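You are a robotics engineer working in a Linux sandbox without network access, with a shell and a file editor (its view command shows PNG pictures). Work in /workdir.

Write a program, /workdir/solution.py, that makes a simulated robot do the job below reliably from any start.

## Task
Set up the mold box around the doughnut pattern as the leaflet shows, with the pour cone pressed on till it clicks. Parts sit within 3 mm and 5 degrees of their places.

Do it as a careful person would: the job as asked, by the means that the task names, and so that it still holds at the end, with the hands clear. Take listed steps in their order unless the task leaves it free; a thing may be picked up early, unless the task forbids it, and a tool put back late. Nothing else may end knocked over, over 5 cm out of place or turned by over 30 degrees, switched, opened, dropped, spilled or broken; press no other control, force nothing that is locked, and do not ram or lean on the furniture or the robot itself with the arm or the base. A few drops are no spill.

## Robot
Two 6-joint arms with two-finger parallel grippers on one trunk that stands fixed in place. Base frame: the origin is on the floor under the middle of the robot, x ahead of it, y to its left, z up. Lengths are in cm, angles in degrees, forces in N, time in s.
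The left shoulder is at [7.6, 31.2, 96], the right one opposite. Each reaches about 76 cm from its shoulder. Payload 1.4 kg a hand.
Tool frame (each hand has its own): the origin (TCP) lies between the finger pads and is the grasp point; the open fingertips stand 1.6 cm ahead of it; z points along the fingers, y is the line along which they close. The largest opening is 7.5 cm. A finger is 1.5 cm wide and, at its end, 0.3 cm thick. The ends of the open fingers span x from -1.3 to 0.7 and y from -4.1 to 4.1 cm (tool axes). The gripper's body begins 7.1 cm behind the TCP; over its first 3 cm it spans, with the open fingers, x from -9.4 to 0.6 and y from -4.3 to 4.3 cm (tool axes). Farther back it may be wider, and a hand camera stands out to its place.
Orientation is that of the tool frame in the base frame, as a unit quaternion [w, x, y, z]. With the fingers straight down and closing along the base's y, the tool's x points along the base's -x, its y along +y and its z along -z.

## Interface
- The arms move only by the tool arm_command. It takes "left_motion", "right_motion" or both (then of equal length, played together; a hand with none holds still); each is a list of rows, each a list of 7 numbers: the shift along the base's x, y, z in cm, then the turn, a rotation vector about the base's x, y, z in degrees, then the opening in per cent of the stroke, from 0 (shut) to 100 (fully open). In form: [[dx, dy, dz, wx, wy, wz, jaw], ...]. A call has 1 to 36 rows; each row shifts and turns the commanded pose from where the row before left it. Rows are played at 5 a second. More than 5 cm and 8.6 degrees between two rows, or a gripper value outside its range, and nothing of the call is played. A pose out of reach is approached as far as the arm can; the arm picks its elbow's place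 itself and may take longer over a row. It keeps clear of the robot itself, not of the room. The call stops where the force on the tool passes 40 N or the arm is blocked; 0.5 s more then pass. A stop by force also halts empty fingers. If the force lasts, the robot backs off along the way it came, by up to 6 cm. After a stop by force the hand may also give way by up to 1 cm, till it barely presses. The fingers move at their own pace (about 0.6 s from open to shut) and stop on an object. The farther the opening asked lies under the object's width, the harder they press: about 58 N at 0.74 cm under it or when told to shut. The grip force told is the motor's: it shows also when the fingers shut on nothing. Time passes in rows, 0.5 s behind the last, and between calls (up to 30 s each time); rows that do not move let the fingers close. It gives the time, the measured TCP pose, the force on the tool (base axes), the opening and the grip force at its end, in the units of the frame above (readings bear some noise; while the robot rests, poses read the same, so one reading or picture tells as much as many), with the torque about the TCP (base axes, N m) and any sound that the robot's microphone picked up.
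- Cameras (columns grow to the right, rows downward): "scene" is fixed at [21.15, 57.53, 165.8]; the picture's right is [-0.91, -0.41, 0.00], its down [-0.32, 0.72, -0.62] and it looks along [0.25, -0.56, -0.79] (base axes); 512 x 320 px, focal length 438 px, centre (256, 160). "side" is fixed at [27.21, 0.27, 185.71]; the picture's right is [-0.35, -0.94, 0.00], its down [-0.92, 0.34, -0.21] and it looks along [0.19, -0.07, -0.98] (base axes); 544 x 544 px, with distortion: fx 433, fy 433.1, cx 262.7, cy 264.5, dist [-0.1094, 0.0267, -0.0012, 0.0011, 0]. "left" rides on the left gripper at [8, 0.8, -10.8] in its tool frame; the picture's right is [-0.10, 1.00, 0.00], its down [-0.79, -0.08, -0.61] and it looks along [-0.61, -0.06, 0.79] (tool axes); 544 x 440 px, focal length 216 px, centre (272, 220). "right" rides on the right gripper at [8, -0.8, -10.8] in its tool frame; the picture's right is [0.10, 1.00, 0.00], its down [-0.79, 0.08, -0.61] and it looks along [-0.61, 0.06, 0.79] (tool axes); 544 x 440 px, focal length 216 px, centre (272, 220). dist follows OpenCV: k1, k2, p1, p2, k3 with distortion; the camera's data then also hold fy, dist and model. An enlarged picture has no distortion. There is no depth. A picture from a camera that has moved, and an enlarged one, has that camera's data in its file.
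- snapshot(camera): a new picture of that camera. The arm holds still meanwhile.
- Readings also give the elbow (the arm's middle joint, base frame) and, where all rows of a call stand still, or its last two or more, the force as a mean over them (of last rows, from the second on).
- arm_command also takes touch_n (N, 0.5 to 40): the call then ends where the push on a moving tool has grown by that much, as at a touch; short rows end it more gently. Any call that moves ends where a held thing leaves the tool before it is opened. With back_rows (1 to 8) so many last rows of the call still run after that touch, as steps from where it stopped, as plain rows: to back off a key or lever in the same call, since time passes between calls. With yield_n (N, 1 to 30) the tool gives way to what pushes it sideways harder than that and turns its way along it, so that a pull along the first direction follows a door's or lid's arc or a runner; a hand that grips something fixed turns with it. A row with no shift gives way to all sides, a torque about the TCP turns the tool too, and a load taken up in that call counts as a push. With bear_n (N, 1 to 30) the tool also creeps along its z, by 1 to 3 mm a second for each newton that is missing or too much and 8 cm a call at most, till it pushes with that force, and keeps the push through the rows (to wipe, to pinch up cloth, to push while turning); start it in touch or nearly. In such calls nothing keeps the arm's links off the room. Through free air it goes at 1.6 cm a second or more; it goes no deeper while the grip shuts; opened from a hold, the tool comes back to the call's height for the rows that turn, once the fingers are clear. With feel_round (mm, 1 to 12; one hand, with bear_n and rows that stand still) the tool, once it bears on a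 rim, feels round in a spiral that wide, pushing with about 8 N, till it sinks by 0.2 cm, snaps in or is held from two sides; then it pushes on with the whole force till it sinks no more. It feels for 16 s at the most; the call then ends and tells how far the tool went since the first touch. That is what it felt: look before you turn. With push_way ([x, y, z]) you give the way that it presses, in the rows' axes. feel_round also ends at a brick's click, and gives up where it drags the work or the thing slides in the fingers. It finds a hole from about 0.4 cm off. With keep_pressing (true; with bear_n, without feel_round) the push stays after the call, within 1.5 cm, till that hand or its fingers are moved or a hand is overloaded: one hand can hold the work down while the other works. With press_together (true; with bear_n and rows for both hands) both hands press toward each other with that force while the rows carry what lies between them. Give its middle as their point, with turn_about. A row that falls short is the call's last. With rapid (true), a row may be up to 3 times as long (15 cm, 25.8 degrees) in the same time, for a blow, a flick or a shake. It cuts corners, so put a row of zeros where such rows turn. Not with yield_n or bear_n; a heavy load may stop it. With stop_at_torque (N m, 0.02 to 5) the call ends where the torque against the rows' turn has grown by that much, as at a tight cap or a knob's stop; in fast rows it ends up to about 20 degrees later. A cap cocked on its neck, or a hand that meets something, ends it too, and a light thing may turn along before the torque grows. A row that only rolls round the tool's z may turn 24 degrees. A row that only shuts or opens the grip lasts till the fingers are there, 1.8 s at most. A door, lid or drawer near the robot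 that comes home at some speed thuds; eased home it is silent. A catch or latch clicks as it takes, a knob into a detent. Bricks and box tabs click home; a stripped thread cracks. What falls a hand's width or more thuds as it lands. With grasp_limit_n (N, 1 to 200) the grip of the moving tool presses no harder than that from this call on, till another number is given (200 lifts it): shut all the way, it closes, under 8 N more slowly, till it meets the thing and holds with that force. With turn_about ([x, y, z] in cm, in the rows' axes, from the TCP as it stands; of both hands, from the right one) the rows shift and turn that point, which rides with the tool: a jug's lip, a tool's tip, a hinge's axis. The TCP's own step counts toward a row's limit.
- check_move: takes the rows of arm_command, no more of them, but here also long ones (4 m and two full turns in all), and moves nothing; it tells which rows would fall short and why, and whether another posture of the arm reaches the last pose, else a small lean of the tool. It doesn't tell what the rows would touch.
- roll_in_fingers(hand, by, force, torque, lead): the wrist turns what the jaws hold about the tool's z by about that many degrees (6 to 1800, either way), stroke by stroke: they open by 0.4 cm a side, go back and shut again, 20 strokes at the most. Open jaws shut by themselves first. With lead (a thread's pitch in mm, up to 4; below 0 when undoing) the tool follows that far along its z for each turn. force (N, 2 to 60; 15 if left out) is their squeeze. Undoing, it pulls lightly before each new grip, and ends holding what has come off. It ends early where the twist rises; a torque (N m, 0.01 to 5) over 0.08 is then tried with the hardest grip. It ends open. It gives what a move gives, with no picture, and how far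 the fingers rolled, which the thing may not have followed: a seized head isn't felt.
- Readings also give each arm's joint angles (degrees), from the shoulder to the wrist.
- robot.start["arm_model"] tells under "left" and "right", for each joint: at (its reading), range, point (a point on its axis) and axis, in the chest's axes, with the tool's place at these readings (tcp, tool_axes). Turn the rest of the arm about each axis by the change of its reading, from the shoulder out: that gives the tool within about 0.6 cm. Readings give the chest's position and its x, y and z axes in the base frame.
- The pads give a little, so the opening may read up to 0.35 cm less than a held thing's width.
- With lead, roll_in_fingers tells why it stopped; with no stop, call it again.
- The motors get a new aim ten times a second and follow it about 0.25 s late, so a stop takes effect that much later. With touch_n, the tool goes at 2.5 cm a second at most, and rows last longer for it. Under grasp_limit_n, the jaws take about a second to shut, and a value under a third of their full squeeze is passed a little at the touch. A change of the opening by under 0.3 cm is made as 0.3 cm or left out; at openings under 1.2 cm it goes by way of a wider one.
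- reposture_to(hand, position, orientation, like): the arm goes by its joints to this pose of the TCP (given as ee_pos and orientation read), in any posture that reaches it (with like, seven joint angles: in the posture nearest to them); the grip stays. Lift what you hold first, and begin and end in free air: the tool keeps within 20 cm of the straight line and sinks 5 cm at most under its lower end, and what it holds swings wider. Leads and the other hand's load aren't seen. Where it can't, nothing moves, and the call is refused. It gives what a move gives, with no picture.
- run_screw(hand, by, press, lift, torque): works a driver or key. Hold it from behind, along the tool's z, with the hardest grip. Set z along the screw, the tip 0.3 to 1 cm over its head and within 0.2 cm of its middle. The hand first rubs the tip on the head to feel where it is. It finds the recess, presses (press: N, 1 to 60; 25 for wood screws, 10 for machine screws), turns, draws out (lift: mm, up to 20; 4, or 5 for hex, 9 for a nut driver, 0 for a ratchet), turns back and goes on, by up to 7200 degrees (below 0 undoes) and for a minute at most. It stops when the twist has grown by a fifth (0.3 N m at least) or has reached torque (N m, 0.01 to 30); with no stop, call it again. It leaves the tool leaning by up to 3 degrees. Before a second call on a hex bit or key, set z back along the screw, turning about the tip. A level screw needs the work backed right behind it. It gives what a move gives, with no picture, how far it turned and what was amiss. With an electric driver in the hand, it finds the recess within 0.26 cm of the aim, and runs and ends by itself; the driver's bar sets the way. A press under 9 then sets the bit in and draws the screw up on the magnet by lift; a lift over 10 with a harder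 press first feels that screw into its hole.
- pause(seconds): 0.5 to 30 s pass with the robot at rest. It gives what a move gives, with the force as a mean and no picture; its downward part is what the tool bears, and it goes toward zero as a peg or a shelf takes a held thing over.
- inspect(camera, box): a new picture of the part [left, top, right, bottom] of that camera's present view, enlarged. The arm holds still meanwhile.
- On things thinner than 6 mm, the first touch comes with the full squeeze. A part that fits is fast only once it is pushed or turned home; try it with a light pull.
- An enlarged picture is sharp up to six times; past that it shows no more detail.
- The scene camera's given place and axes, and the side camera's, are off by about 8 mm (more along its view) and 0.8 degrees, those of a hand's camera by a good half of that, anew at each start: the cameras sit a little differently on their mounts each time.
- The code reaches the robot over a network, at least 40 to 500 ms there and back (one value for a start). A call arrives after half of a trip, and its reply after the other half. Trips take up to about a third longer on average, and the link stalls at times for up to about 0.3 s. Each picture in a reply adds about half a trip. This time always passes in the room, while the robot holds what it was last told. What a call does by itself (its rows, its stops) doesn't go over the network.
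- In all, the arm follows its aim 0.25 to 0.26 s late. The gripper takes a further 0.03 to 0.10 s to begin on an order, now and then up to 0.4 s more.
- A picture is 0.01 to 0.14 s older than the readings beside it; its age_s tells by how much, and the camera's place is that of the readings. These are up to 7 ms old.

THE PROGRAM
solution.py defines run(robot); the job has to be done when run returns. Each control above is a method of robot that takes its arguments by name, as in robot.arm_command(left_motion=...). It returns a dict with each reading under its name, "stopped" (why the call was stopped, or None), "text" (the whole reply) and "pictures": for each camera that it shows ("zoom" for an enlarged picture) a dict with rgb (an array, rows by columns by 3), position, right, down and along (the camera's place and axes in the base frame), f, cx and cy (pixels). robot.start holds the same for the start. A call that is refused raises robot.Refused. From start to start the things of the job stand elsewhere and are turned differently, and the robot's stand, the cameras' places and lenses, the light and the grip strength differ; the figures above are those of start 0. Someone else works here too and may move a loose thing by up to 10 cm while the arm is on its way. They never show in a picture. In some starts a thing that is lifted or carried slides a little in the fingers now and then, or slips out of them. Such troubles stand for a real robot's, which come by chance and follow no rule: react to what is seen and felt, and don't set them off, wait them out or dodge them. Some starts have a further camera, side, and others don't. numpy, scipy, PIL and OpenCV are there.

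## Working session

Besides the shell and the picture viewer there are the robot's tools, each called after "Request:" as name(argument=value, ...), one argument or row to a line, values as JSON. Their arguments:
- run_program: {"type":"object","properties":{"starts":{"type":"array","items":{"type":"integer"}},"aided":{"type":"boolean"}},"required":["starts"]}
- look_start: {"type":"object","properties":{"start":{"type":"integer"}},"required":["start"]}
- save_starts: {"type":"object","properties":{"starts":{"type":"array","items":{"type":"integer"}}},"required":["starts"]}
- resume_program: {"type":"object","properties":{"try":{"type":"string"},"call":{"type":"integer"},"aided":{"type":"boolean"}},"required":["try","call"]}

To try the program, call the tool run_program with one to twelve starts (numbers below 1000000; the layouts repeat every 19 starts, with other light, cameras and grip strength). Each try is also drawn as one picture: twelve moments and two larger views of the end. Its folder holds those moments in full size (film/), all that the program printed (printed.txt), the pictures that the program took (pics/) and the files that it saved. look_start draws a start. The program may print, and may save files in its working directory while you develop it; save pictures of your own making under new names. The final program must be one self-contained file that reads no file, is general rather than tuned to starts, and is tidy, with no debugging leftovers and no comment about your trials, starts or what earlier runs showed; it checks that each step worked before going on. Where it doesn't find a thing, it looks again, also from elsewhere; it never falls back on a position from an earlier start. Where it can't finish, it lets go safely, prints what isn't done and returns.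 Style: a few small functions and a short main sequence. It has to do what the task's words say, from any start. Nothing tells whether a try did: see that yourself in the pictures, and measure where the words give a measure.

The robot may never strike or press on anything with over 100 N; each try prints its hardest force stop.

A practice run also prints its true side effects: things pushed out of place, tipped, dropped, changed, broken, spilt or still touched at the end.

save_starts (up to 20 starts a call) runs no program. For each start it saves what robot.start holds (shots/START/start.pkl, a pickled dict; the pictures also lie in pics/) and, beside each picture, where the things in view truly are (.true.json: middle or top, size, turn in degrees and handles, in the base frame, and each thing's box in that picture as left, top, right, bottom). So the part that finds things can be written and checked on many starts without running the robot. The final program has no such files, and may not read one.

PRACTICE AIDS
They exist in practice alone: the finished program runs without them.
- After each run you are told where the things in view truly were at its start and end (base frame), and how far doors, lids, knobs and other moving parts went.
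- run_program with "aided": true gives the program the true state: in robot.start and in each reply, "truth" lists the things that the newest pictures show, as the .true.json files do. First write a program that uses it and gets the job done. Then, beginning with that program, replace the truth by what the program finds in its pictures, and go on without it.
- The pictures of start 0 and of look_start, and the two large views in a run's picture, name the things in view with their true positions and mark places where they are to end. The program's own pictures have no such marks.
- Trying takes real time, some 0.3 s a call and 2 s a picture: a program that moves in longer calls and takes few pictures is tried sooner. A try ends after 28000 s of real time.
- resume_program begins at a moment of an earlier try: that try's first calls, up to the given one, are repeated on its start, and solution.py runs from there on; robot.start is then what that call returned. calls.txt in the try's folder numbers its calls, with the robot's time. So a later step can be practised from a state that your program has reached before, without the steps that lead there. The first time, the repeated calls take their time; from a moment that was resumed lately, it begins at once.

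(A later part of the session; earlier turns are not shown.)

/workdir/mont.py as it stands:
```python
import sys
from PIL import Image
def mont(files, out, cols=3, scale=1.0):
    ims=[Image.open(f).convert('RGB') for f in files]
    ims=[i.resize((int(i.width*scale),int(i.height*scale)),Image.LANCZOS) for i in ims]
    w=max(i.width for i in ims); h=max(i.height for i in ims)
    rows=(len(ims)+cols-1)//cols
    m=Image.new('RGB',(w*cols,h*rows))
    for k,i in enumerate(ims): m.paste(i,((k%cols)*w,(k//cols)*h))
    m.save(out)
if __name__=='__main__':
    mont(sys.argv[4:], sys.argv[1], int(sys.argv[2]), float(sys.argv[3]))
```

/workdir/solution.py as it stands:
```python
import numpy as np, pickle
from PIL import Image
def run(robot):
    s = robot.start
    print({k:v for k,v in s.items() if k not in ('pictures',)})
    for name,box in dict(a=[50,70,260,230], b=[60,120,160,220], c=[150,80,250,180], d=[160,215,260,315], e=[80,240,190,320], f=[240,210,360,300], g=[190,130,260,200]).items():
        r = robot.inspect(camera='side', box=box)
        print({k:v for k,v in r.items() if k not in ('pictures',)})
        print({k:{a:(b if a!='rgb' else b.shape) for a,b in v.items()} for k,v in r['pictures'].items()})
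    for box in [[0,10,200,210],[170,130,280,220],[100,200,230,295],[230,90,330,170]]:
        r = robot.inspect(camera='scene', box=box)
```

View /workdir/pics/a.png

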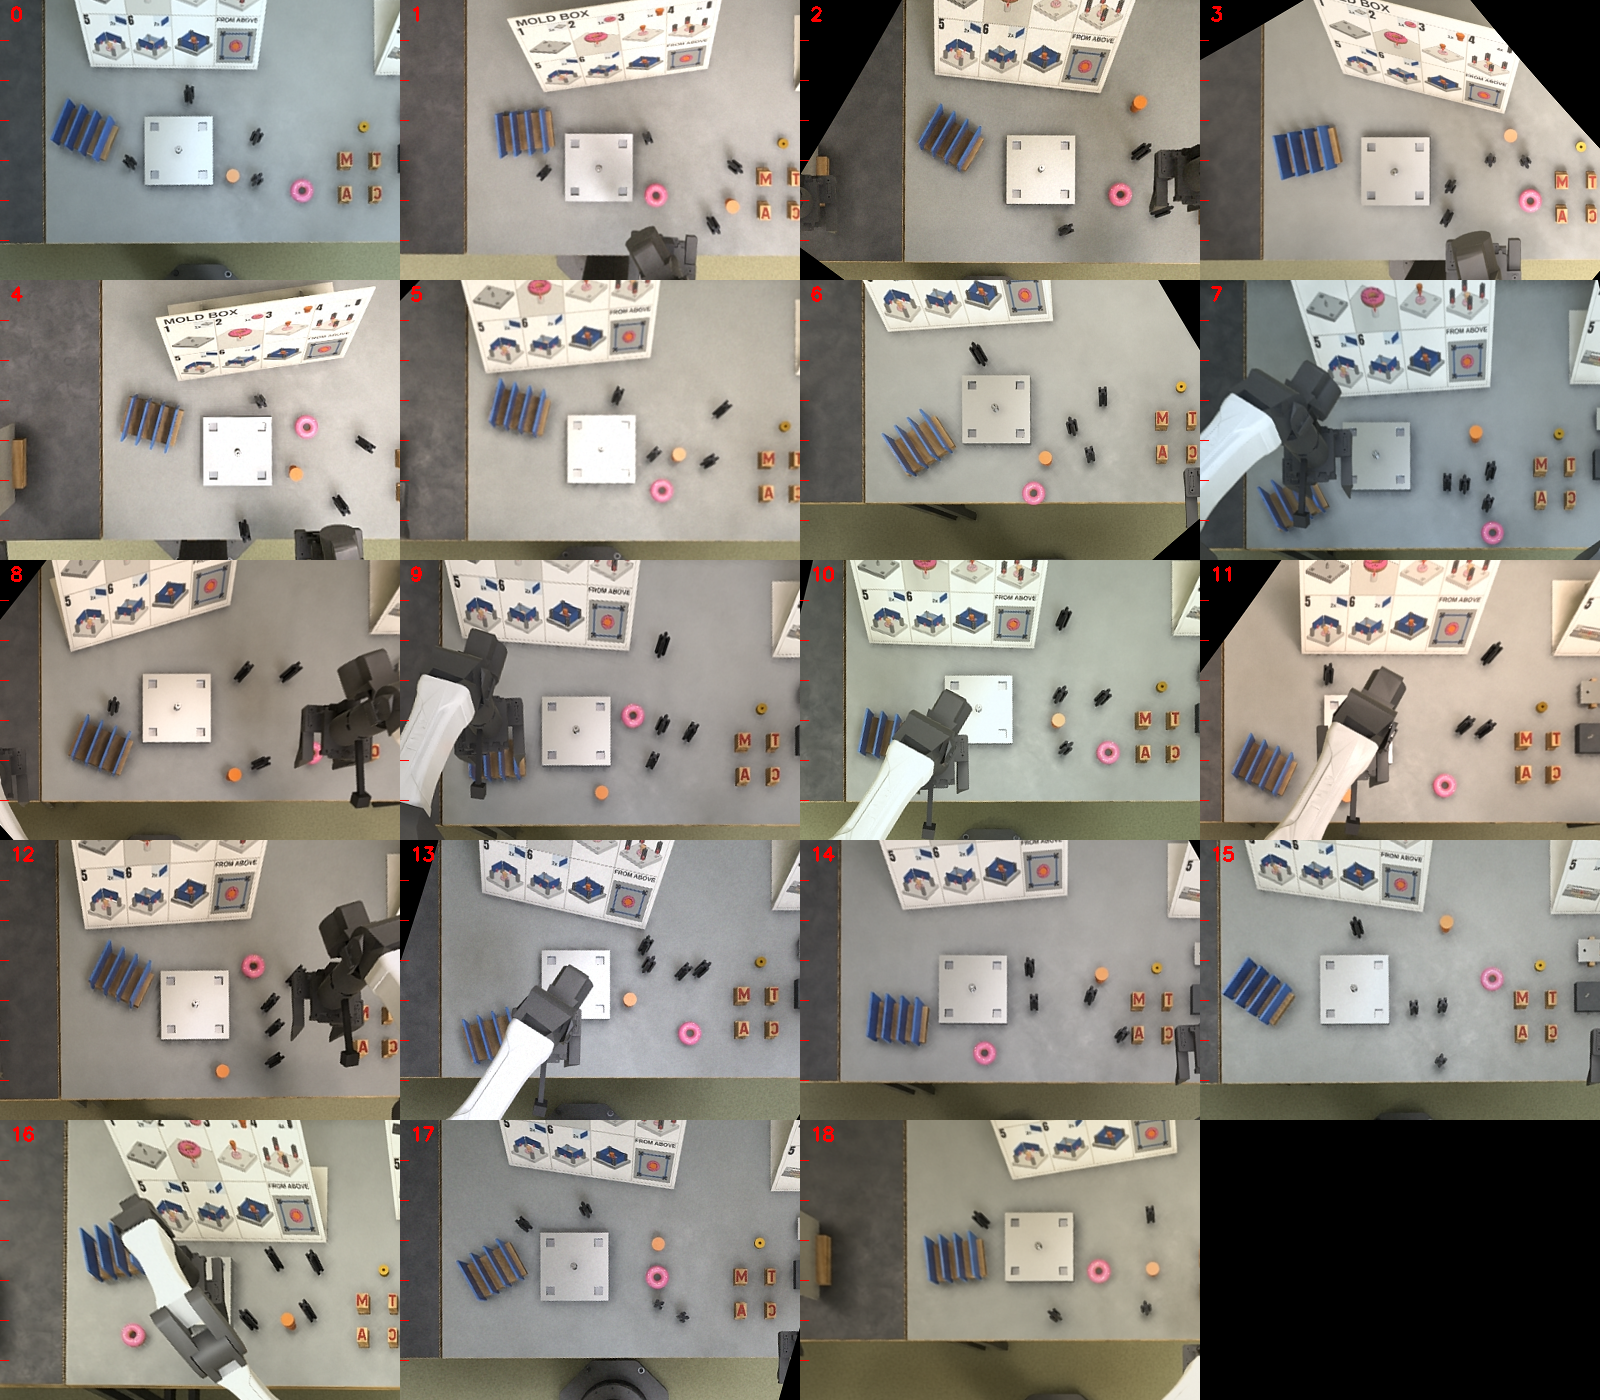

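```bash
cd /workdir/dev; cat > kin.py <<'EOF'
import numpy as np
from scipy.spatial.transform import Rotation as Rot
def tool(h,t,lean=0):
    return (Rot.from_euler('ZXY',[h,lean,180-t],degrees=True)).as_matrix()
def ik(side,p,R):
    by=30 if side=='left' else -30
    z=R[:,2]; P6=p-16.62*z-4.43*R[:,0]
    d=P6[:2]-[6,by]; r=np.hypot(*d); e=np.r_[d/r,0]; n=np.cross([0,0,1],e)
    a=np.arctan2(z@e,-z[2])
    r5=r-7.39*np.sin(a)-2; z5=P6[2]+7.39*np.cos(a)-96
    L=np.hypot(r5,z5)
    q6=np.degrees(np.arcsin(z@n))
    x0=-(np.cos(a)*e+np.sin(a)*np.array([0,0,1]))
    q7=np.degrees(np.arctan2(np.cross(x0,R[:,0])@z,x0@R[:,0]))
    Lc=min(L,51.59)
    up=np.arctan2(z5,r5)+np.arccos((26.4**2+Lc*Lc-25.2**2)/(2*26.4*Lc))
    bend=np.pi-np.arccos((26.4**2+25.2**2-Lc*Lc)/(2*26.4*25.2))
    fore=up-bend
    q5=np.degrees(fore+np.pi/2-a)-13.9
    return L,np.array([np.degrees(np.arctan2(d[1],d[0])),90-np.degrees(up)+0,np.degrees(bend)+13.76,q5,q6,q7])
if __name__=='__main__':
    print(tool(0,30).round(2))
    print(ik('left',np.array([24.99,47.93,96.17]),tool(0,0)))
    print(ik('right',np.array([27.12,-44.55,99.79]),tool(0,0)))
    for c in [(47.5,0),(47.5,-10),(48,11),(53,6),(53,11.5),(58,1),(58.5,-9.5)]:
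        print('plate',c)
        for side in ('left','right'):
            s=1 if side=='left' else -1
            out=[]
            for dx,dy in [(0,0),(6,6),(6,-6),(-6,6),(-6,-6)]:
                best=None
                for t in range(0,80,5):
                    for h in (0,90,-90):
                        L,q=ik(side,np.array([c[0]+dx,c[1]+dy,82.5]),tool(h,t))
                        if L<50 and abs(q[5])<112 and best is None: best=(t,h)
                out.append(best)
            print('  ',side,out)
            for nm,dx,dy,hs in [('far',6,0,(-90*s,)),('near',-6,0,(-90*s,)),('L',0,6,(0,)),('R',0,-6,(0,))]:
                o=[]
                for t in (0,30,45,60):
                    h=hs[0]; off=-3.0*np.array([np.cos(np.radians(h)),np.sin(np.radians(h))])
                    L,q=ik(side,np.array([c[0]+dx+off[0],c[1]+dy+off[1],86]),tool(h,t)); o.append(round(L,1))
                print('      ',nm,[float(x) for x in o],end='')
            print()
EOF
python3 kin.py
```

```text
[[-0.87  0.    0.5 ]
 [ 0.    1.    0.  ]
 [-0.5   0.   -0.87]]
(np.float64(36.61518699058554), array([ 3.74371256e+01,  5.18129103e+00,  1.03386572e+02,  7.12921366e+01,
       -4.26539067e-15,  3.74371256e+01]))
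(np.float64(39.03505010203096), array([-2.96602852e+01,  4.88233656e+00,  9.54747717e+01,  7.95028918e+01,
        3.47226388e-15, -2.96602852e+01]))
plate (47.5, 0)
   left [(15, 0), (20, 0), (40, 0), (0, 0), (10, 0)]
       far [56.7, 50.7, 47.9, 45.2]       near [47.5, 40.3, 36.8, 33.4]       L [49.2, 38.8, 33.5, 28.6]       R [55.8, 46.8, 42.3, 38.0]
   right [(15, 0), (40, 0), (20, 0), (10, 0), (0, 0)]
       far [56.7, 50.7, 47.9, 45.2]       near [47.5, 40.3, 36.8, 33.4]       L [55.8, 46.8, 42.3, 38.0]       R [49.2, 38.8, 33.5, 28.6]
plate (47.5, -10)
   left [(35, 0), (35, 0), (65, 0), (5, -90), (35, -90)]
       far [62.6, 55.0, 51.3, 47.6]       near [54.4, 45.5, 41.1, 36.9]       L [54.6, 45.3, 40.7, 36.3]       R [62.5, 54.5, 50.6, 46.8]
   right [(0, 0), (20, 0), (0, -90), (0, 0), (0, 0)]
       far [52.0, 48.1, 46.6, 45.5]       near [41.9, 37.0, 35.0, 33.5]       L [50.2, 40.0, 34.9, 30.0]       R [45.4, 34.0, 28.0, 22.5]
plate (48, 11)
   left [(0, 0), (0, 90), (20, 0), (0, 0), (0, 0)]
       far [52.1, 48.4, 47.1, 46.1]       near [41.8, 37.2, 35.4, 34.2]       L [45.5, 34.0, 28.0, 22.4]       R [50.1, 39.8, 34.5, 29.6]
   right [(40, 0), (70, 0), (40, 0), (40, 90), (10, 0)]
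       far [63.6, 55.9, 52.1, 48.5]       near [55.4, 46.5, 42.0, 37.8]       L [63.6, 55.6, 51.7, 47.9]       R [55.6, 46.4, 41.8, 37.4]
plate (53, 6)
   left [(20, 0), (25, 0), (40, 0), (0, 0), (15, 0)]
       far [58.5, 54.1, 52.2, 50.6]       near [48.3, 42.9, 40.6, 38.5]       L [51.6, 40.2, 34.4, 29.1]       R [56.7, 46.5, 41.3, 36.6]
   right [(40, 0), (65, 0), (40, 0), (40, 0), (15, 0)]
       far [64.4, 57.9, 54.8, 51.7]       near [55.3, 47.6, 43.9, 40.2]       L [63.7, 54.6, 50.2, 45.9]       R [56.7, 46.5, 41.3, 36.6]
plate (53, 11.5)
   left [(0, 90), (20, 0), (30, 0), (0, 0), (0, -90)]
       far [56.4, 53.1, 52.0, 51.2]       near [45.8, 41.7, 40.3, 39.3]       L [50.0, 38.2, 32.1, 26.6]       R [54.1, 43.3, 37.9, 32.8]
   right [(50, 0), None, (50, 0), (50, 90), (25, 0)]
       far [67.7, 60.3, 56.8, 53.3]       near [59.0, 50.6, 46.4, 42.3]       L [67.3, 58.8, 54.6, 50.6]       R [59.7, 50.0, 45.2, 40.7]
plate (58, 1)
   left [(35, 0), (40, 0), (60, 0), (0, 90), (35, 0)]
       far [65.0, 60.0, 57.8, 55.6]       near [55.0, 49.0, 46.3, 43.6]       L [57.9, 46.6, 41.0, 35.9]       R [63.4, 53.3, 48.2, 43.5]
   right [(40, 0), (65, 0), (45, 0), (40, 0), (15, 0)]
       far [66.0, 60.6, 58.2, 55.8]       near [56.1, 49.7, 46.7, 43.9]       L [64.5, 54.6, 49.6, 45.0]       R [58.7, 47.6, 42.0, 37.0]
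plate (58.5, -9.5)
   left [(60, 0), (60, 0), None, (30, 0), (60, 0)]
       far [70.8, 64.2, 61.0, 57.9]       near [61.6, 53.9, 50.2, 46.5]       L [63.1, 52.7, 47.6, 42.8]       R [70.0, 60.7, 56.2, 51.9]
   right [(25, 0), (50, 0), (35, 0), (20, 0), (0, 90)]
       far [62.1, 58.7, 57.4, 56.4]       near [51.4, 47.2, 45.6, 44.4]       L [59.8, 48.8, 43.3, 38.3]       R [55.6, 43.7, 37.7, 32.3]
```

```bash
cd /workdir; cat > dev/lib0.py <<'EOF'
import numpy as np, cv2, pickle
from scipy.spatial.transform import Rotation as Rot
np.set_printoptions(precision=2,suppress=True,linewidth=200)
def tool(h,t,lean=0):
    return (Rot.from_euler('ZXY',[h,lean,180-t],degrees=True)).as_matrix()
def rv(R): return Rot.from_matrix(R).as_rotvec(degrees=True)
def rm(v): return Rot.from_rotvec(v,degrees=True).as_matrix()
class Arm:
    def __init__(s,robot,side):
        s.robot=robot; s.side=side; s.read(robot.start); s.cp=s.p.copy(); s.cR=s.R.copy(); s.jaw=100
    def read(s,r):
        s.r=r; s.p=np.array(r[s.side+'_ee_pos']); q=r[s.side+'_orientation']; s.R=Rot.from_quat([*q[1:],q[0]]).as_matrix()
    def go(s,p=None,R=None,jaw=None,step=3,hold=0,tag='',**kw):
        p=s.cp if p is None else np.array(p,float); R=s.cR if R is None else R
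        if jaw is not None: s.jaw=jaw
        d=p-s.cp; w=rv(R@s.cR.T)
        n=max(1,int(np.ceil(max(np.linalg.norm(d)/step,np.linalg.norm(w)/7))))
        rows=[[*map(float,d/n),*map(float,w/n),float(s.jaw)]]*n+[[0,0,0,0,0,0,float(s.jaw)]]*hold
        while rows:
            r=s.robot.arm_command(**{s.side+'_motion':rows[:36]},**kw); rows=rows[36:]
        s.cp=p; s.cR=R; s.read(r); s.show(tag); return r
    def show(s,tag=''):
        r=s.r
        print(tag,s.side,'t',r['clock'],'cmd',s.cp,'err',s.p-s.cp,'rot',rv(s.R@s.cR.T),'F',r[s.side+'_ft_force'],'gap',r[s.side+'_finger_gap'],r[s.side+'_gripper_force'],'q',r[s.side+'_joint angles'],r['stopped'] or '',list(r.get('pictures',{})))
EOF
cat dev/lib0.py > solution.py; cat >> solution.py <<'EOF'
def run(robot):
    L=Arm(robot,'left'); R=Arm(robot,'right')
    r=L.go([35,25,96],tool(0,20)); print(r['text'])
    r=L.go([50,7,92],tool(0,20)); print(r['text'])
    r=robot.snapshot(camera='left'); print(r['text'], list(r))
    r=L.go([50,7,88],tool(0,20),hold=3)
    robot.snapshot(camera='left')
    for i in range(4): L.go(L.cp+[0.1,0,0],tag='x+')
    for i in range(6): L.go(L.cp+[-0.1,0,0],tag='x-')
    for i in range(4): L.go(L.cp+[0,0.1,0],tag='y+')
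    for i in range(6): L.go(L.cp+[0,-0.1,0],tag='y-')
    for i in range(4): L.go(L.cp+[0,0,0.2],tag='z+')
    for i in range(6): L.go(L.cp+[0,0,-0.2],tag='z-')
    r=robot.pause(seconds=3); L.read(r); L.show('pause')
    r=L.go([52,6,86],tool(0,0),hold=3); print(r['text'])
    robot.snapshot(camera='left')
    robot.inspect(camera='left',box=[136,0,408,220])
    r=L.go([52,6,86],tool(0,45),hold=3)
    robot.snapshot(camera='left')
    robot.inspect(camera='left',box=[136,0,408,220])
    robot.inspect(camera='scene',box=[120,120,330,260])
    r=robot.check_move(left_motion=[[20,0,0,0,0,0,100]]); print(r)
    L.go([45,10,90],tool(0,10),jaw=0,hold=3)
    robot.snapshot(camera='left')
    robot.inspect(camera='left',box=[204,140,340,250])
    robot.inspect(camera='scene',box=[150,100,330,240])
EOF
```

```text
(no output)
```

Request:
run_program(
  starts=[0],
)

```text
start 0: the program ran to its end; ended at 45 s after 48 calls; force stops 0; side effects: none; picture: runs/003_start0/film.png
truly, at the start (base frame, cm): doughnut pattern middle [42.8, -25.4, 74.9], turned 26.0 degrees; corner post middle [49.6, 17.4, 77.5], turned -23.0 degrees; corner post middle [66.3, 2.7, 77.5], turned -17.0 degrees; corner post middle [55.7, -13.7, 77.5], turned 31.0 degrees; corner post middle [45.2, -13.8, 77.5], turned -169.0 degrees; mold panel middle [59.6, 33.8, 77.3], turned -23.0 degrees; mold panel middle [58.2, 30.5, 77.3], turned -23.0 degrees; mold panel middle [56.8, 27.2, 77.3], turned -23.0 degrees; mold panel middle [55.4, 23.9, 77.3], turned -23.0 degrees; pour cone middle [46.2, -7.9, 75.8], turned 124.0 degrees; letter c block middle [41.8, -43.5, 75.6], turned -90.0 degrees; letter a block middle [41.8, -36.0, 75.6], turned -90.0 degrees; display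 sign middle [49.8, 61.2, 83.5], turned 180.0 degrees; letter t block middle [50.3, -43.5, 75.6], turned -90.0 degrees; letter m block middle [50.3, -36.0, 75.6], turned -90.0 degrees; tube lid middle [40.8, 71.0, 74.7], turned 180.0 degrees
truly, at the end (base frame, cm): doughnut pattern middle [42.8, -25.4, 74.9], turned 26.0 degrees; corner post middle [49.6, 17.4, 77.5], turned -23.0 degrees; corner post middle [66.3, 2.7, 77.5], turned -17.0 degrees; corner post middle [55.7, -13.7, 77.5], turned 31.0 degrees; corner post middle [45.2, -13.8, 77.5], turned -169.0 degrees; mold panel middle [59.6, 33.8, 77.3], turned -23.0 degrees; mold panel middle [58.2, 30.5, 77.3], turned -23.0 degrees; mold panel middle [56.8, 27.2, 77.3], turned -23.0 degrees; mold panel middle [55.4, 23.9, 77.3], turned -23.0 degrees; pour cone middle [46.2, -7.9, 75.8], turned 124.0 degrees; mold base middle [52.8, 5.5, 76.5], turned -90.0 degrees; letter c block middle [41.8, -43.5, 75.6], turned -90.0 degrees; slotted block middle [57.5, 28.9, 74.8], turned -113.0 degrees; letter a block middle [41.8, -36.0, 75.6], turned -90.0 degrees; letter t block middle [50.3, -43.5, 75.6], turned -90.0 degrees; letter m block middle [50.3, -36.0, 75.6], turned -90.0 degrees
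 0.16] rot [-0.05  0.19 -0.36] F [-0.3, 0.1, 1.8] gap 7.5 0.1 q [28.8, 45.5, 0.0, 63.1, 53.8, 99.2, 27.0]  []
z- left t 32.2 cmd [49.8  6.8 87.8] err [-0.07 -0.05  0.2 ] rot [-0.05  0.19 -0.36] F [0.4, 0.3, 1.5] gap 7.5 0.1 q [28.8, 45.5, 0.0, 63.5, 53.4, 99.2, 27.0]  []
z- left t 33.1 cmd [49.8  6.8 87.6] err [-0.07 -0.07  0.19] rot [-0.05  0.19 -0.36] F [-1.2, 0.3, 0.6] gap 7.5 0.0 q [28.8, 45.6, 0.0, 63.9, 53.0, 99.2, 27.0]  []
pause left t 36.8 cmd [49.8  6.8 87.6] err [-0.08 -0.06  0.16] rot [-0.05  0.3  -0.36] F [0.3, 0.8, 0.6] gap 7.5 0.1 q [28.8, 45.6, 0.0, 63.9, 53.0, 99.2, 27.0]  []
 left t 37.9 cmd [52.  6. 86.] err [-1.29  0.51  0.42] rot [ 0.92 -8.6   0.11] F [3.8, -1.6, -1.0] gap 7.5 0.1 q [27.0, 70.0, 0.0, 20.5, 82.3, 94.7, 26.8]  []
clock: 37.9
left_ee_pos: [50.71, 6.51, 86.42]
left_orientation: [0.075, -0.001, 0.997, 0.008]
left_ft_force: [3.8, -1.6, -1.0]
left_wrist_torque: [0.06, 0.02, 0.01]
left_finger_gap: 7.5
left_gripper_force: 0.1
left_joint angles: [27.0, 70.0, 0.0, 20.5, 82.3, 94.7, 26.8]
left_elbow: [29.9, 17.79, 105.0]
left hand out of reach, approached as far as the arm can: row 2 (row 2: the arm can't take that pose from this posture; short by 0.4 cm and 3.0 degrees)
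right_ee_pos: [27.12, -44.55, 99.79]
right_orientation: [0.0, 0.003, 1.0, -0.004]
right_ft_force: [-0.2, -0.5, 0.1]
right_wrist_torque: [-0.04, 0.02, -0.01]
right_finger_gap: 7.5
right_gripper_force: 0.0
right_joint angles: [-29.5, 4.6, 0.0, 95.8, 79.4, 90.4, -29.2]
right_elbow: [9.6, -31.99, 122.3]
left joints allow a turn about the tool's z of: [0.0, -90.0]
chest position: [-0.0, 0.0, 96.01]
chest axes: [[1.0, 0.0, 0.0], [0.0, 1.0, 0.0], [0.0, 0.0, 1.0]]
 left t 41.1 cmd [52.  6. 86.] err [-1.12  0.29  0.52] rot [-0.11 -8.75 -0.04] F [2.9, -1.8, -2.0] gap 7.5 0.0 q [34.8, 29.6, 0.0, 108.1, -6.0, 117.4, 22.4]  []
{'stopped': None, 'text': 'left hand would fall short: row 1 (row 1: the arm is stretched; short by 0.5 cm and 0.0 degrees; no clear posture reaches the last pose from here; it does with the tool turned by [0.0, -30.0, 0.0] degrees about the base axes)', 'left hand would fall short': 'row 1 (row 1: the arm is stretched; short by 0.5 cm and 0.0 degrees; no clear posture reaches the last pose from here; it does with the tool turned by [0.0, -30.0, 0.0] degrees about the base axes)', 'pictures': {}}
 left t 44.5 cmd [45. 10. 90.] err [-1.    0.47  0.85] rot [ 0.12 -9.58 -0.1 ] F [-2.4, 1.7, -0.9] gap 0.0 37.5 q [28.1, 28.0, 0.0, 85.5, 49.1, 99.1, 26.6]  []
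```

```bash
cd /workdir; grep -v -E "^(right_|chest|left_)" runs/003_start0/printed.txt | cut -c1-220 | head -60; ls runs/003_start0/pics; P=runs/003_start0/pics; python3 mont.py pics/a.png 3 1 $(ls $P/*.png | grep -v 000_ | tail -9)
```

```text
 left t 2.4 cmd [35. 25. 96.] err [-0.35 -0.12 -0.11] rot [-0.05  0.55 -0.36] F [-2.9, 0.2, -0.9] gap 7.5 0.0 q [10.5, -3.8, 0.0, 112.8, 51.9, 93.3, 9.7]  []
clock: 2.4
left joints allow a turn about the tool's z of: [130.0, -110.0]
 left t 4.7 cmd [50.  7. 92.] err [-0.03 -0.21  0.09] rot [-0.19  0.42 -0.27] F [-6.2, 4.0, -1.5] gap 7.5 0.0 q [28.6, 46.1, 0.0, 53.1, 63.3, 99.0, 26.9]  []
clock: 4.7
left joints allow a turn about the tool's z of: [150.0, -90.0]
taken ['stopped', 'text', 'taken', 'pictures']
 left t 6.6 cmd [50.  7. 88.] err [-0.12 -0.1   0.06] rot [-0.07  0.55 -0.25] F [0.7, -0.7, 0.1] gap 7.5 0.0 q [28.5, 46.1, 0.0, 62.4, 54.3, 99.0, 26.9]  []
x+ left t 7.8 cmd [50.1  7.  88. ] err [-0.19 -0.06  0.02] rot [ 0.02  0.55 -0.11] F [-3.2, 1.6, -0.4] gap 7.5 0.2 q [28.5, 46.1, 0.0, 62.3, 54.3, 99.0, 26.9]  []
x+ left t 8.7 cmd [50.2  7.  88. ] err [-0.15 -0.09 -0.09] rot [ 0.02  0.42 -0.11] F [5.4, -3.6, 0.8] gap 7.5 0.1 q [28.4, 46.4, 0.0, 62.1, 54.1, 99.1, 26.9]  []
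x+ left t 9.5 cmd [50.3  7.  88. ] err [ 0.02 -0.18  0.05] rot [-0.23  0.08 -0.04] F [-4.8, 2.8, -0.9] gap 7.5 0.2 q [28.4, 46.7, 0.0, 61.4, 54.2, 99.1, 26.9]  []
x+ left t 10.4 cmd [50.4  7.  88. ] err [ 0.01 -0.16  0.06] rot [-0.23 -0.04 -0.04] F [-3.8, 2.7, -1.1] gap 7.5 0.1 q [28.3, 46.8, 0.0, 61.1, 54.2, 99.1, 26.9]  []
x- left t 11.3 cmd [50.3  7.  88. ] err [-0.03 -0.12 -0.07] rot [-0.11  0.19 -0.02] F [1.6, -1.3, 0.2] gap 7.5 0.0 q [28.3, 46.7, 0.0, 61.5, 54.1, 99.1, 26.9]  []
x- left t 12.1 cmd [50.2  7.  88. ] err [-0.06 -0.06 -0.14] rot [ 0.02  0.42 -0.11] F [6.4, -2.6, 0.2] gap 7.5 0.1 q [28.4, 46.6, 0.0, 61.9, 54.1, 99.1, 26.9]  []
x- left t 13.0 cmd [50.1  7.  88. ] err [-0.12 -0.04 -0.17] rot [ 0.02  0.55 -0.11] F [5.8, -3.7, 1.3] gap 7.5 0.2 q [28.4, 46.3, 0.0, 62.4, 54.0, 99.1, 26.9]  []
x- left t 13.9 cmd [50.  7. 88.] err [-0.11 -0.03 -0.19] rot [ 0.15  0.55 -0.21] F [3.8, -1.9, -0.3] gap 7.5 0.1 q [28.5, 46.2, 0.0, 62.7, 53.9, 99.1, 26.9]  []
x- left t 14.8 cmd [49.9  7.  88. ] err [-0.16 -0.03 -0.13] rot [ 0.15  0.55 -0.21] F [6.6, -3.1, 0.9] gap 7.5 0.0 q [28.5, 45.8, 0.0, 63.2, 53.8, 99.1, 26.9]  []
x- left t 15.6 cmd [49.8  7.  88. ] err [-0.12  0.   -0.14] rot [ 0.06  0.55 -0.34] F [4.7, -2.3, 0.0] gap 7.5 0.1 q [28.5, 45.6, 0.0, 63.6, 53.6, 99.1, 26.9]  []
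y+ left t 16.5 cmd [49.8  7.1 88. ] err [-0.12 -0.05 -0.13] rot [ 0.15  0.55 -0.21] F [3.9, -2.7, -0.3] gap 7.5 0.0 q [28.5, 45.6, 0.0, 63.6, 53.6, 99.1, 26.9]  []
y+ left t 17.4 cmd [49.8  7.2 88. ] err [-0.11 -0.09 -0.14] rot [ 0.15  0.55 -0.21] F [4.5, -2.7, 0.6] gap 7.5 0.0 q [28.4, 45.5, 0.0, 63.7, 53.6, 99.1, 26.9]  []
y+ left t 18.2 cmd [49.8  7.3 88. ] err [-0.12 -0.09 -0.08] rot [ 0.02  0.55 -0.11] F [4.2, -1.8, 0.2] gap 7.5 0.0 q [28.3, 45.2, 0.0, 64.2, 53.3, 99.1, 26.9]  []
y+ left t 19.1 cmd [49.8  7.4 88. ] err [-0.12 -0.11 -0.12] rot [0.   0.55 0.  ] F [3.8, -3.3, 1.0] gap 7.5 0.2 q [28.3, 45.0, 0.0, 64.6, 53.0, 99.1, 26.8]  []
y- left t 20.0 cmd [49.8  7.3 88. ] err [-0.17 -0.1  -0.15] rot [ 0.02  0.55 -0.11] F [0.3, 0.2, -0.9] gap 7.5 0.0 q [28.4, 45.1, 0.0, 64.6, 53.1, 99.1, 26.9]  []
y- left t 20.9 cmd [49.8  7.2 88. ] err [-0.17 -0.01 -0.14] rot [ 0.02  0.55 -0.11] F [-1.2, -0.5, -1.3] gap 7.5 0.1 q [28.4, 45.1, 0.0, 64.6, 53.1, 99.1, 26.9]  []
y- left t 21.8 cmd [49.8  7.1 88. ] err [-0.12 -0.03 -0.04] rot [-0.07  0.3  -0.25] F [-2.6, -0.3, -0.9] gap 7.5 0.1 q [28.5, 45.1, 0.0, 64.3, 53.1, 99.1, 26.9]  []
y- left t 22.6 cmd [49.8  7.  88. ] err [ 0.   -0.06  0.07] rot [-0.19  0.08 -0.27] F [-2.4, 2.0, -0.8] gap 7.5 0.0 q [28.5, 45.2, 0.0, 63.9, 53.1, 99.1, 26.9]  []
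y- left t 23.5 cmd [49.8  6.9 88. ] err [ 0.   -0.03  0.08] rot [-0.17 -0.04 -0.38] F [-4.4, 2.8, -1.2] gap 7.5 0.1 q [28.6, 45.2, 0.0, 63.8, 53.1, 99.1, 26.9]  []
y- left t 24.4 cmd [49.8  6.8 88. ] err [ 0.05 -0.08  0.07] rot [-0.28 -0.15 -0.4 ] F [-4.0, 3.4, -0.5] gap 7.5 0.1 q [28.8, 45.5, 0.0, 63.5, 53.1, 99.2, 26.9]  []
z+ left t 25.2 cmd [49.8  6.8 88.2] err [ 0.03 -0.08  0.1 ] rot [-0.15 -0.04 -0.49] F [-3.4, 3.1, -1.1] gap 7.5 0.1 q [28.8, 45.5, 0.0, 63.0, 53.7, 99.2, 26.9]  []
z+ left t 26.1 cmd [49.8  6.8 88.4] err [ 0.03 -0.09  0.05] rot [-0.15 -0.04 -0.49] F [-3.3, 2.0, -2.2] gap 7.5 0.0 q [28.8, 45.5, 0.0, 62.6, 54.1, 99.2, 26.9]  []
z+ left t 27.0 cmd [49.8  6.8 88.6] err [ 0.02 -0.1  -0.04] rot [-0.15  0.08 -0.49] F [-3.5, 1.4, -1.0] gap 7.5 0.1 q [28.8, 45.5, 0.0, 62.4, 54.4, 99.2, 26.9]  []
z+ left t 27.9 cmd [49.8  6.8 88.8] err [ 0.   -0.08 -0.11] rot [-0.15  0.08 -0.49] F [-2.3, 2.3, -1.3] gap 7.5 0.1 q [28.8, 45.4, 0.0, 62.1, 54.7, 99.2, 26.9]  []
z- left t 28.7 cmd [49.8  6.8 88.6] err [-0.01 -0.13  0.09] rot [-0.15  0.08 -0.49] F [2.9, -1.6, 1.2] gap 7.5 0.1 q [28.8, 45.4, 0.0, 62.1, 54.7, 99.2, 27.0]  []
z- left t 29.6 cmd [49.8  6.8 88.4] err [-0.05 -0.05  0.13] rot [-0.15  0.19 -0.49] F [-0.1, 0.1, 1.6] gap 7.5 0.0 q [28.8, 45.5, 0.0, 62.4, 54.5, 99.2, 27.0]  []
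z- left t 30.5 cmd [49.8  6.8 88.2] err [-0.14 -0.07  0.08] rot [-0.05  0.3  -0.36] F [2.0, -0.4, 1.5] gap 7.5 0.1 q [28.8, 45.4, 0.0, 62.9, 54.1, 99.2, 27.0]  []
z- left t 31.4 cmd [49.8  6.8 88. ] err [-0.06 -0.02  0.16] rot [-0.05  0.19 -0.36] F [-0.3, 0.1, 1.8] gap 7.5 0.1 q [28.8, 45.5, 0.0, 63.1, 53.8, 99.2, 27.0]  []
z- left t 32.2 cmd [49.8  6.8 87.8] err [-0.07 -0.05  0.2 ] rot [-0.05  0.19 -0.36] F [0.4, 0.3, 1.5] gap 7.5 0.1 q [28.8, 45.5, 0.0, 63.5, 53.4, 99.2, 27.0]  []
z- left t 33.1 cmd [49.8  6.8 87.6] err [-0.07 -0.07  0.19] rot [-0.05  0.19 -0.36] F [-1.2, 0.3, 0.6] gap 7.5 0.0 q [28.8, 45.6, 0.0, 63.9, 53.0, 99.2, 27.0]  []
pause left t 36.8 cmd [49.8  6.8 87.6] err [-0.08 -0.06  0.16] rot [-0.05  0.3  -0.36] F [0.3, 0.8, 0.6] gap 7.5 0.1 q [28.8, 45.6, 0.0, 63.9, 53.0, 99.2, 27.0]  []
 left t 37.9 cmd [52.  6. 86.] err [-1.29  0.51  0.42] rot [ 0.92 -8.6   0.11] F [3.8, -1.6, -1.0] gap 7.5 0.1 q [27.0, 70.0, 0.0, 20.5, 82.3, 94.7, 26.8]  []
clock: 37.9
left hand out of reach, approached as far as the arm can: row 2 (row 2: the arm can't take that pose from this posture; short by 0.4 cm and 3.0 degrees)
left joints allow a turn about the tool's z of: [0.0, -90.0]
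 left t 41.1 cmd [52.  6. 86.] err [-1.12  0.29  0.52] rot [-0.11 -8.75 -0.04] F [2.9, -1.8, -2.0] gap 7.5 0.0 q [34.8, 29.6, 0.0, 108.1, -6.0, 117.4, 22.4]  []
{'stopped': None, 'text': 'left hand would fall short: row 1 (row 1: the arm is stretched; short by 0.5 cm and 0.0 degrees; no clear posture reaches the last pose from here; it does with the tool turned by [0.0, -30.0, 0
 left t 44.5 cmd [45. 10. 90.] err [-1.    0.47  0.85] rot [ 0.12 -9.58 -0.1 ] F [-2.4, 1.7, -0.9] gap 0.0 37.5 q [28.1, 28.0, 0.0, 85.5, 49.1, 99.1, 26.6]  []
000_left.json
000_left.png
000_right.json
000_right.png
000_scene.json
000_scene.png
000_side.json
000_side.png
003_left.json
003_left.png
006_left.json
006_left.png
044_left.json
044_left.png
045_zoom.json
045_zoom.png
048_left.json
048_left.png
049_zoom.json
049_zoom.png
050_zoom.json
050_zoom.png
054_left.json
054_left.png
055_zoom.json
055_zoom.png
056_zoom.json
056_zoom.png
```

View /workdir/pics/a.png

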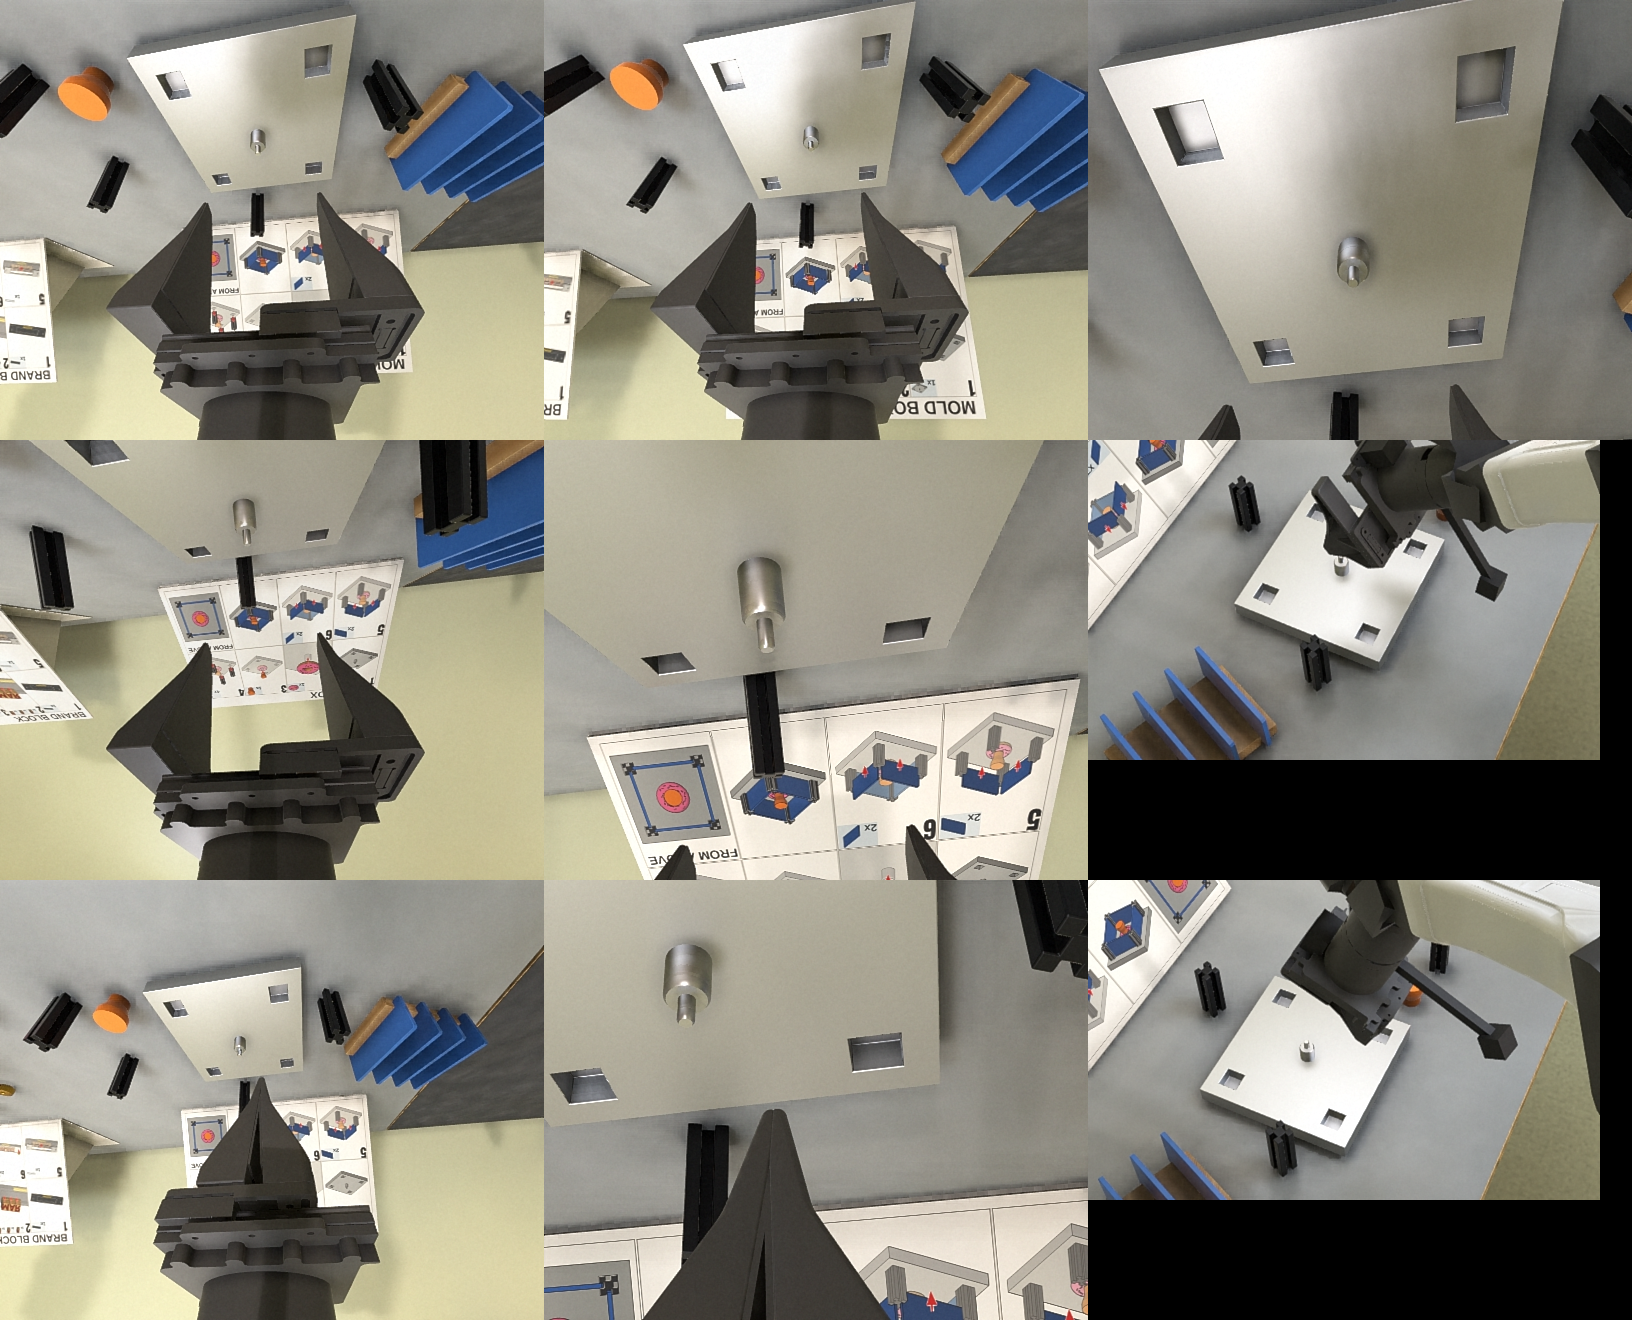

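```bash
cd /workdir; cat dev/lib0.py > solution.py; cat >> solution.py <<'EOF'
import time
def zoom(robot,cam,pic,X,r):
    X=np.array(X,float)-pic['position']; z=X@pic['along']
    u=pic['cx']+pic['f']*(X@pic['right'])/z; v=pic['cy']+pic['f']*(X@pic['down'])/z
    H,W=pic['rgb'].shape[:2]
    u=np.clip(u,r,W-r); v=np.clip(v,r*H/W,H-r*H/W)
    return robot.inspect(camera=cam,box=[int(u-r),int(v-r*H/W),int(u+r),int(v+r*H/W)])
def run(robot):
    L=Arm(robot,'left'); R=Arm(robot,'right'); log=[]
    L.show=R.show=lambda *a:None
    def snap(A):
        r=robot.snapshot(camera=A.side); p=r['pictures'][A.side]
        log.append(dict(side=A.side,pic=p,read={k:v for k,v in A.r.items() if k.startswith(A.side)})); 
        for t in r.get('truth',[]):
            if t['name'] in('mold base','slotted block'): seen[t['name']]=t
        return p
    seen={}
    L.go([40,20,96],tool(0,20))
    for p,h,t in [([50,7,90],0,20),([50,7,90],0,40),([50,9,90],-45,30),([50,12,91],-90,30),([47,10,91],-90,5),([52,3,92],-70,50),([45,0,92],0,30),([45,0,92],40,20),([42,6,98],0,0),([56,10,89],0,35),([50,7,90],0,20)]:
        L.go(p,tool(h,t),hold=2); snap(L)
    L.go([48,16,88],tool(0,10),hold=2); p=snap(L); zoom(robot,'left',p,[49.6,17.4,81],70)
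    L.go([54,18,87],tool(-23,20),hold=2); p=snap(L); zoom(robot,'left',p,[49.6,17.4,81],70)
    L.go([50,11,85],tool(0,10),hold=2); p=snap(L); zoom(robot,'left',p,[46.8,11.5,75.8],60); zoom(robot,'left',p,[52.8,5.5,77],50)
    L.go([52,20,90],tool(0,20)); L.go([54,24,88],tool(-23,25),hold=2); p=snap(L); zoom(robot,'left',p,[52,27,78],110)
    L.go([45,25,95],tool(-80,30)); L.go([54,34,87],tool(-113,30),hold=2); p=snap(L)
    L.go([45,25,95],tool(-80,30)); L.go([35,40,96],tool(0,0))
    R.go([40,-20,96],tool(0,20))
    for p,h,t in [([48,2,90],0,25),([50,4,90],0,45),([48,2,90],45,30),([48,-2,91],90,35),([44,-4,91],90,10),([50,4,92],70,50),([44,4,92],0,30),([45,8,92],-20,45),([40,0,98],0,10),([56,0,89],0,40),([48,2,90],0,25)]:
        R.go(p,tool(h,t),hold=2); snap(R)
    R.go([44,-6,88],tool(0,45),hold=2); p=snap(R)
    R.go([47,-6,84],tool(0,45),hold=2); p=snap(R); zoom(robot,'right',p,[46.2,-7.9,76],70)
    R.go([45,-10,97],tool(0,45)); R.go([50,-10,105],tool(0,88),hold=2)
    zoom(robot,'side',robot.start['pictures']['side'],[42,-10,105],70)
    R.go(None,Rot.from_euler('x',-90,degrees=True).as_matrix()@tool(0,88),hold=2)
    zoom(robot,'side',robot.start['pictures']['side'],[42,-10,105],80)
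    print(seen)
    pickle.dump(log,open('log.pkl','wb'))
EOF
```

```text
(no output)
```

Request:
run_program(
  starts=[0],
  aided=true,
)

```text
start 0: the program ran to its end; ended at 94 s after 75 calls; force stops 0; side effects: none; picture: runs/004_start0/film.png
truly, at the start (base frame, cm): doughnut pattern middle [42.8, -25.4, 74.9], turned 26.0 degrees; corner post middle [49.6, 17.4, 77.5], turned -23.0 degrees; corner post middle [66.3, 2.7, 77.5], turned -17.0 degrees; corner post middle [55.7, -13.7, 77.5], turned 31.0 degrees; corner post middle [45.2, -13.8, 77.5], turned -169.0 degrees; mold panel middle [59.6, 33.8, 77.3], turned -23.0 degrees; mold panel middle [58.2, 30.5, 77.3], turned -23.0 degrees; mold panel middle [56.8, 27.2, 77.3], turned -23.0 degrees; mold panel middle [55.4, 23.9, 77.3], turned -23.0 degrees; pour cone middle [46.2, -7.9, 75.8], turned 124.0 degrees; letter c block middle [41.8, -43.5, 75.6], turned -90.0 degrees; letter a block middle [41.8, -36.0, 75.6], turned -90.0 degrees; display sign middle [49.8, 61.2, 83.5], turned 180.0 degrees; letter t block middle [50.3, -43.5, 75.6], turned -90.0 degrees; letter m block middle [50.3, -36.0, 75.6], turned -90.0 degrees; tube lid middle [40.8, 71.0, 74.7], turned 180.0 degrees
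truly, at the end (base frame, cm): doughnut pattern middle [42.8, -25.4, 74.9], turned 26.0 degrees; corner post middle [49.6, 17.4, 77.5], turned -23.0 degrees; corner post middle [66.3, 2.7, 77.5], turned -17.0 degrees; corner post middle [55.7, -13.7, 77.5], turned 31.0 degrees; corner post middle [45.2, -13.8, 77.5], turned -169.0 degrees; mold panel middle [59.6, 33.8, 77.3], turned -23.0 degrees; mold panel middle [58.2, 30.5, 77.3], turned -23.0 degrees; mold panel middle [56.8, 27.2, 77.3], turned -23.0 degrees; mold panel middle [55.4, 23.9, 77.3], turned -23.0 degrees; pour cone middle [46.2, -7.9, 75.8], turned 124.0 degrees; slotted block middle [57.5, 28.9, 74.8], turned -113.0 degrees; mold base middle [52.8, 5.5, 76.5], turned -90.0 degrees; display sign middle [49.8, 61.2, 83.5], turned 180.0 degrees; sign rest middle [49.8, 61.5, 75.0], turned -90.0 degrees; letter m block middle [50.3, -36.0, 75.6], turned -90.0 degrees; letter a block middle [41.8, -36.0, 75.6], turned -90.0 degrees
{'mold base': {'name': 'mold base', 'centre': [52.8, 5.5, 76.5], 'size': [17.0, 17.0, 5.0], 'yaw': -90.0, 'tilt': 0, 'foot_top_z': [74.0, 78.9]}, 'slotted block': {'name': 'slotted block', 'centre': [57.5, 28.9, 74.8], 'size': [14.0, 9.0, 1.7], 'yaw': -113.0, 'tilt': 0, 'foot_top_z': [74.0, 75.7]}}
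```

```bash
cd /workdir; D=$(ls -d runs/* | tail -1); ls $D; python3 mont.py pics/a.png 3 1 $D/pics/*zoom.png
```

```text
calls.txt
film
film.png
log.pkl
pics
printed.txt
solution.py
```

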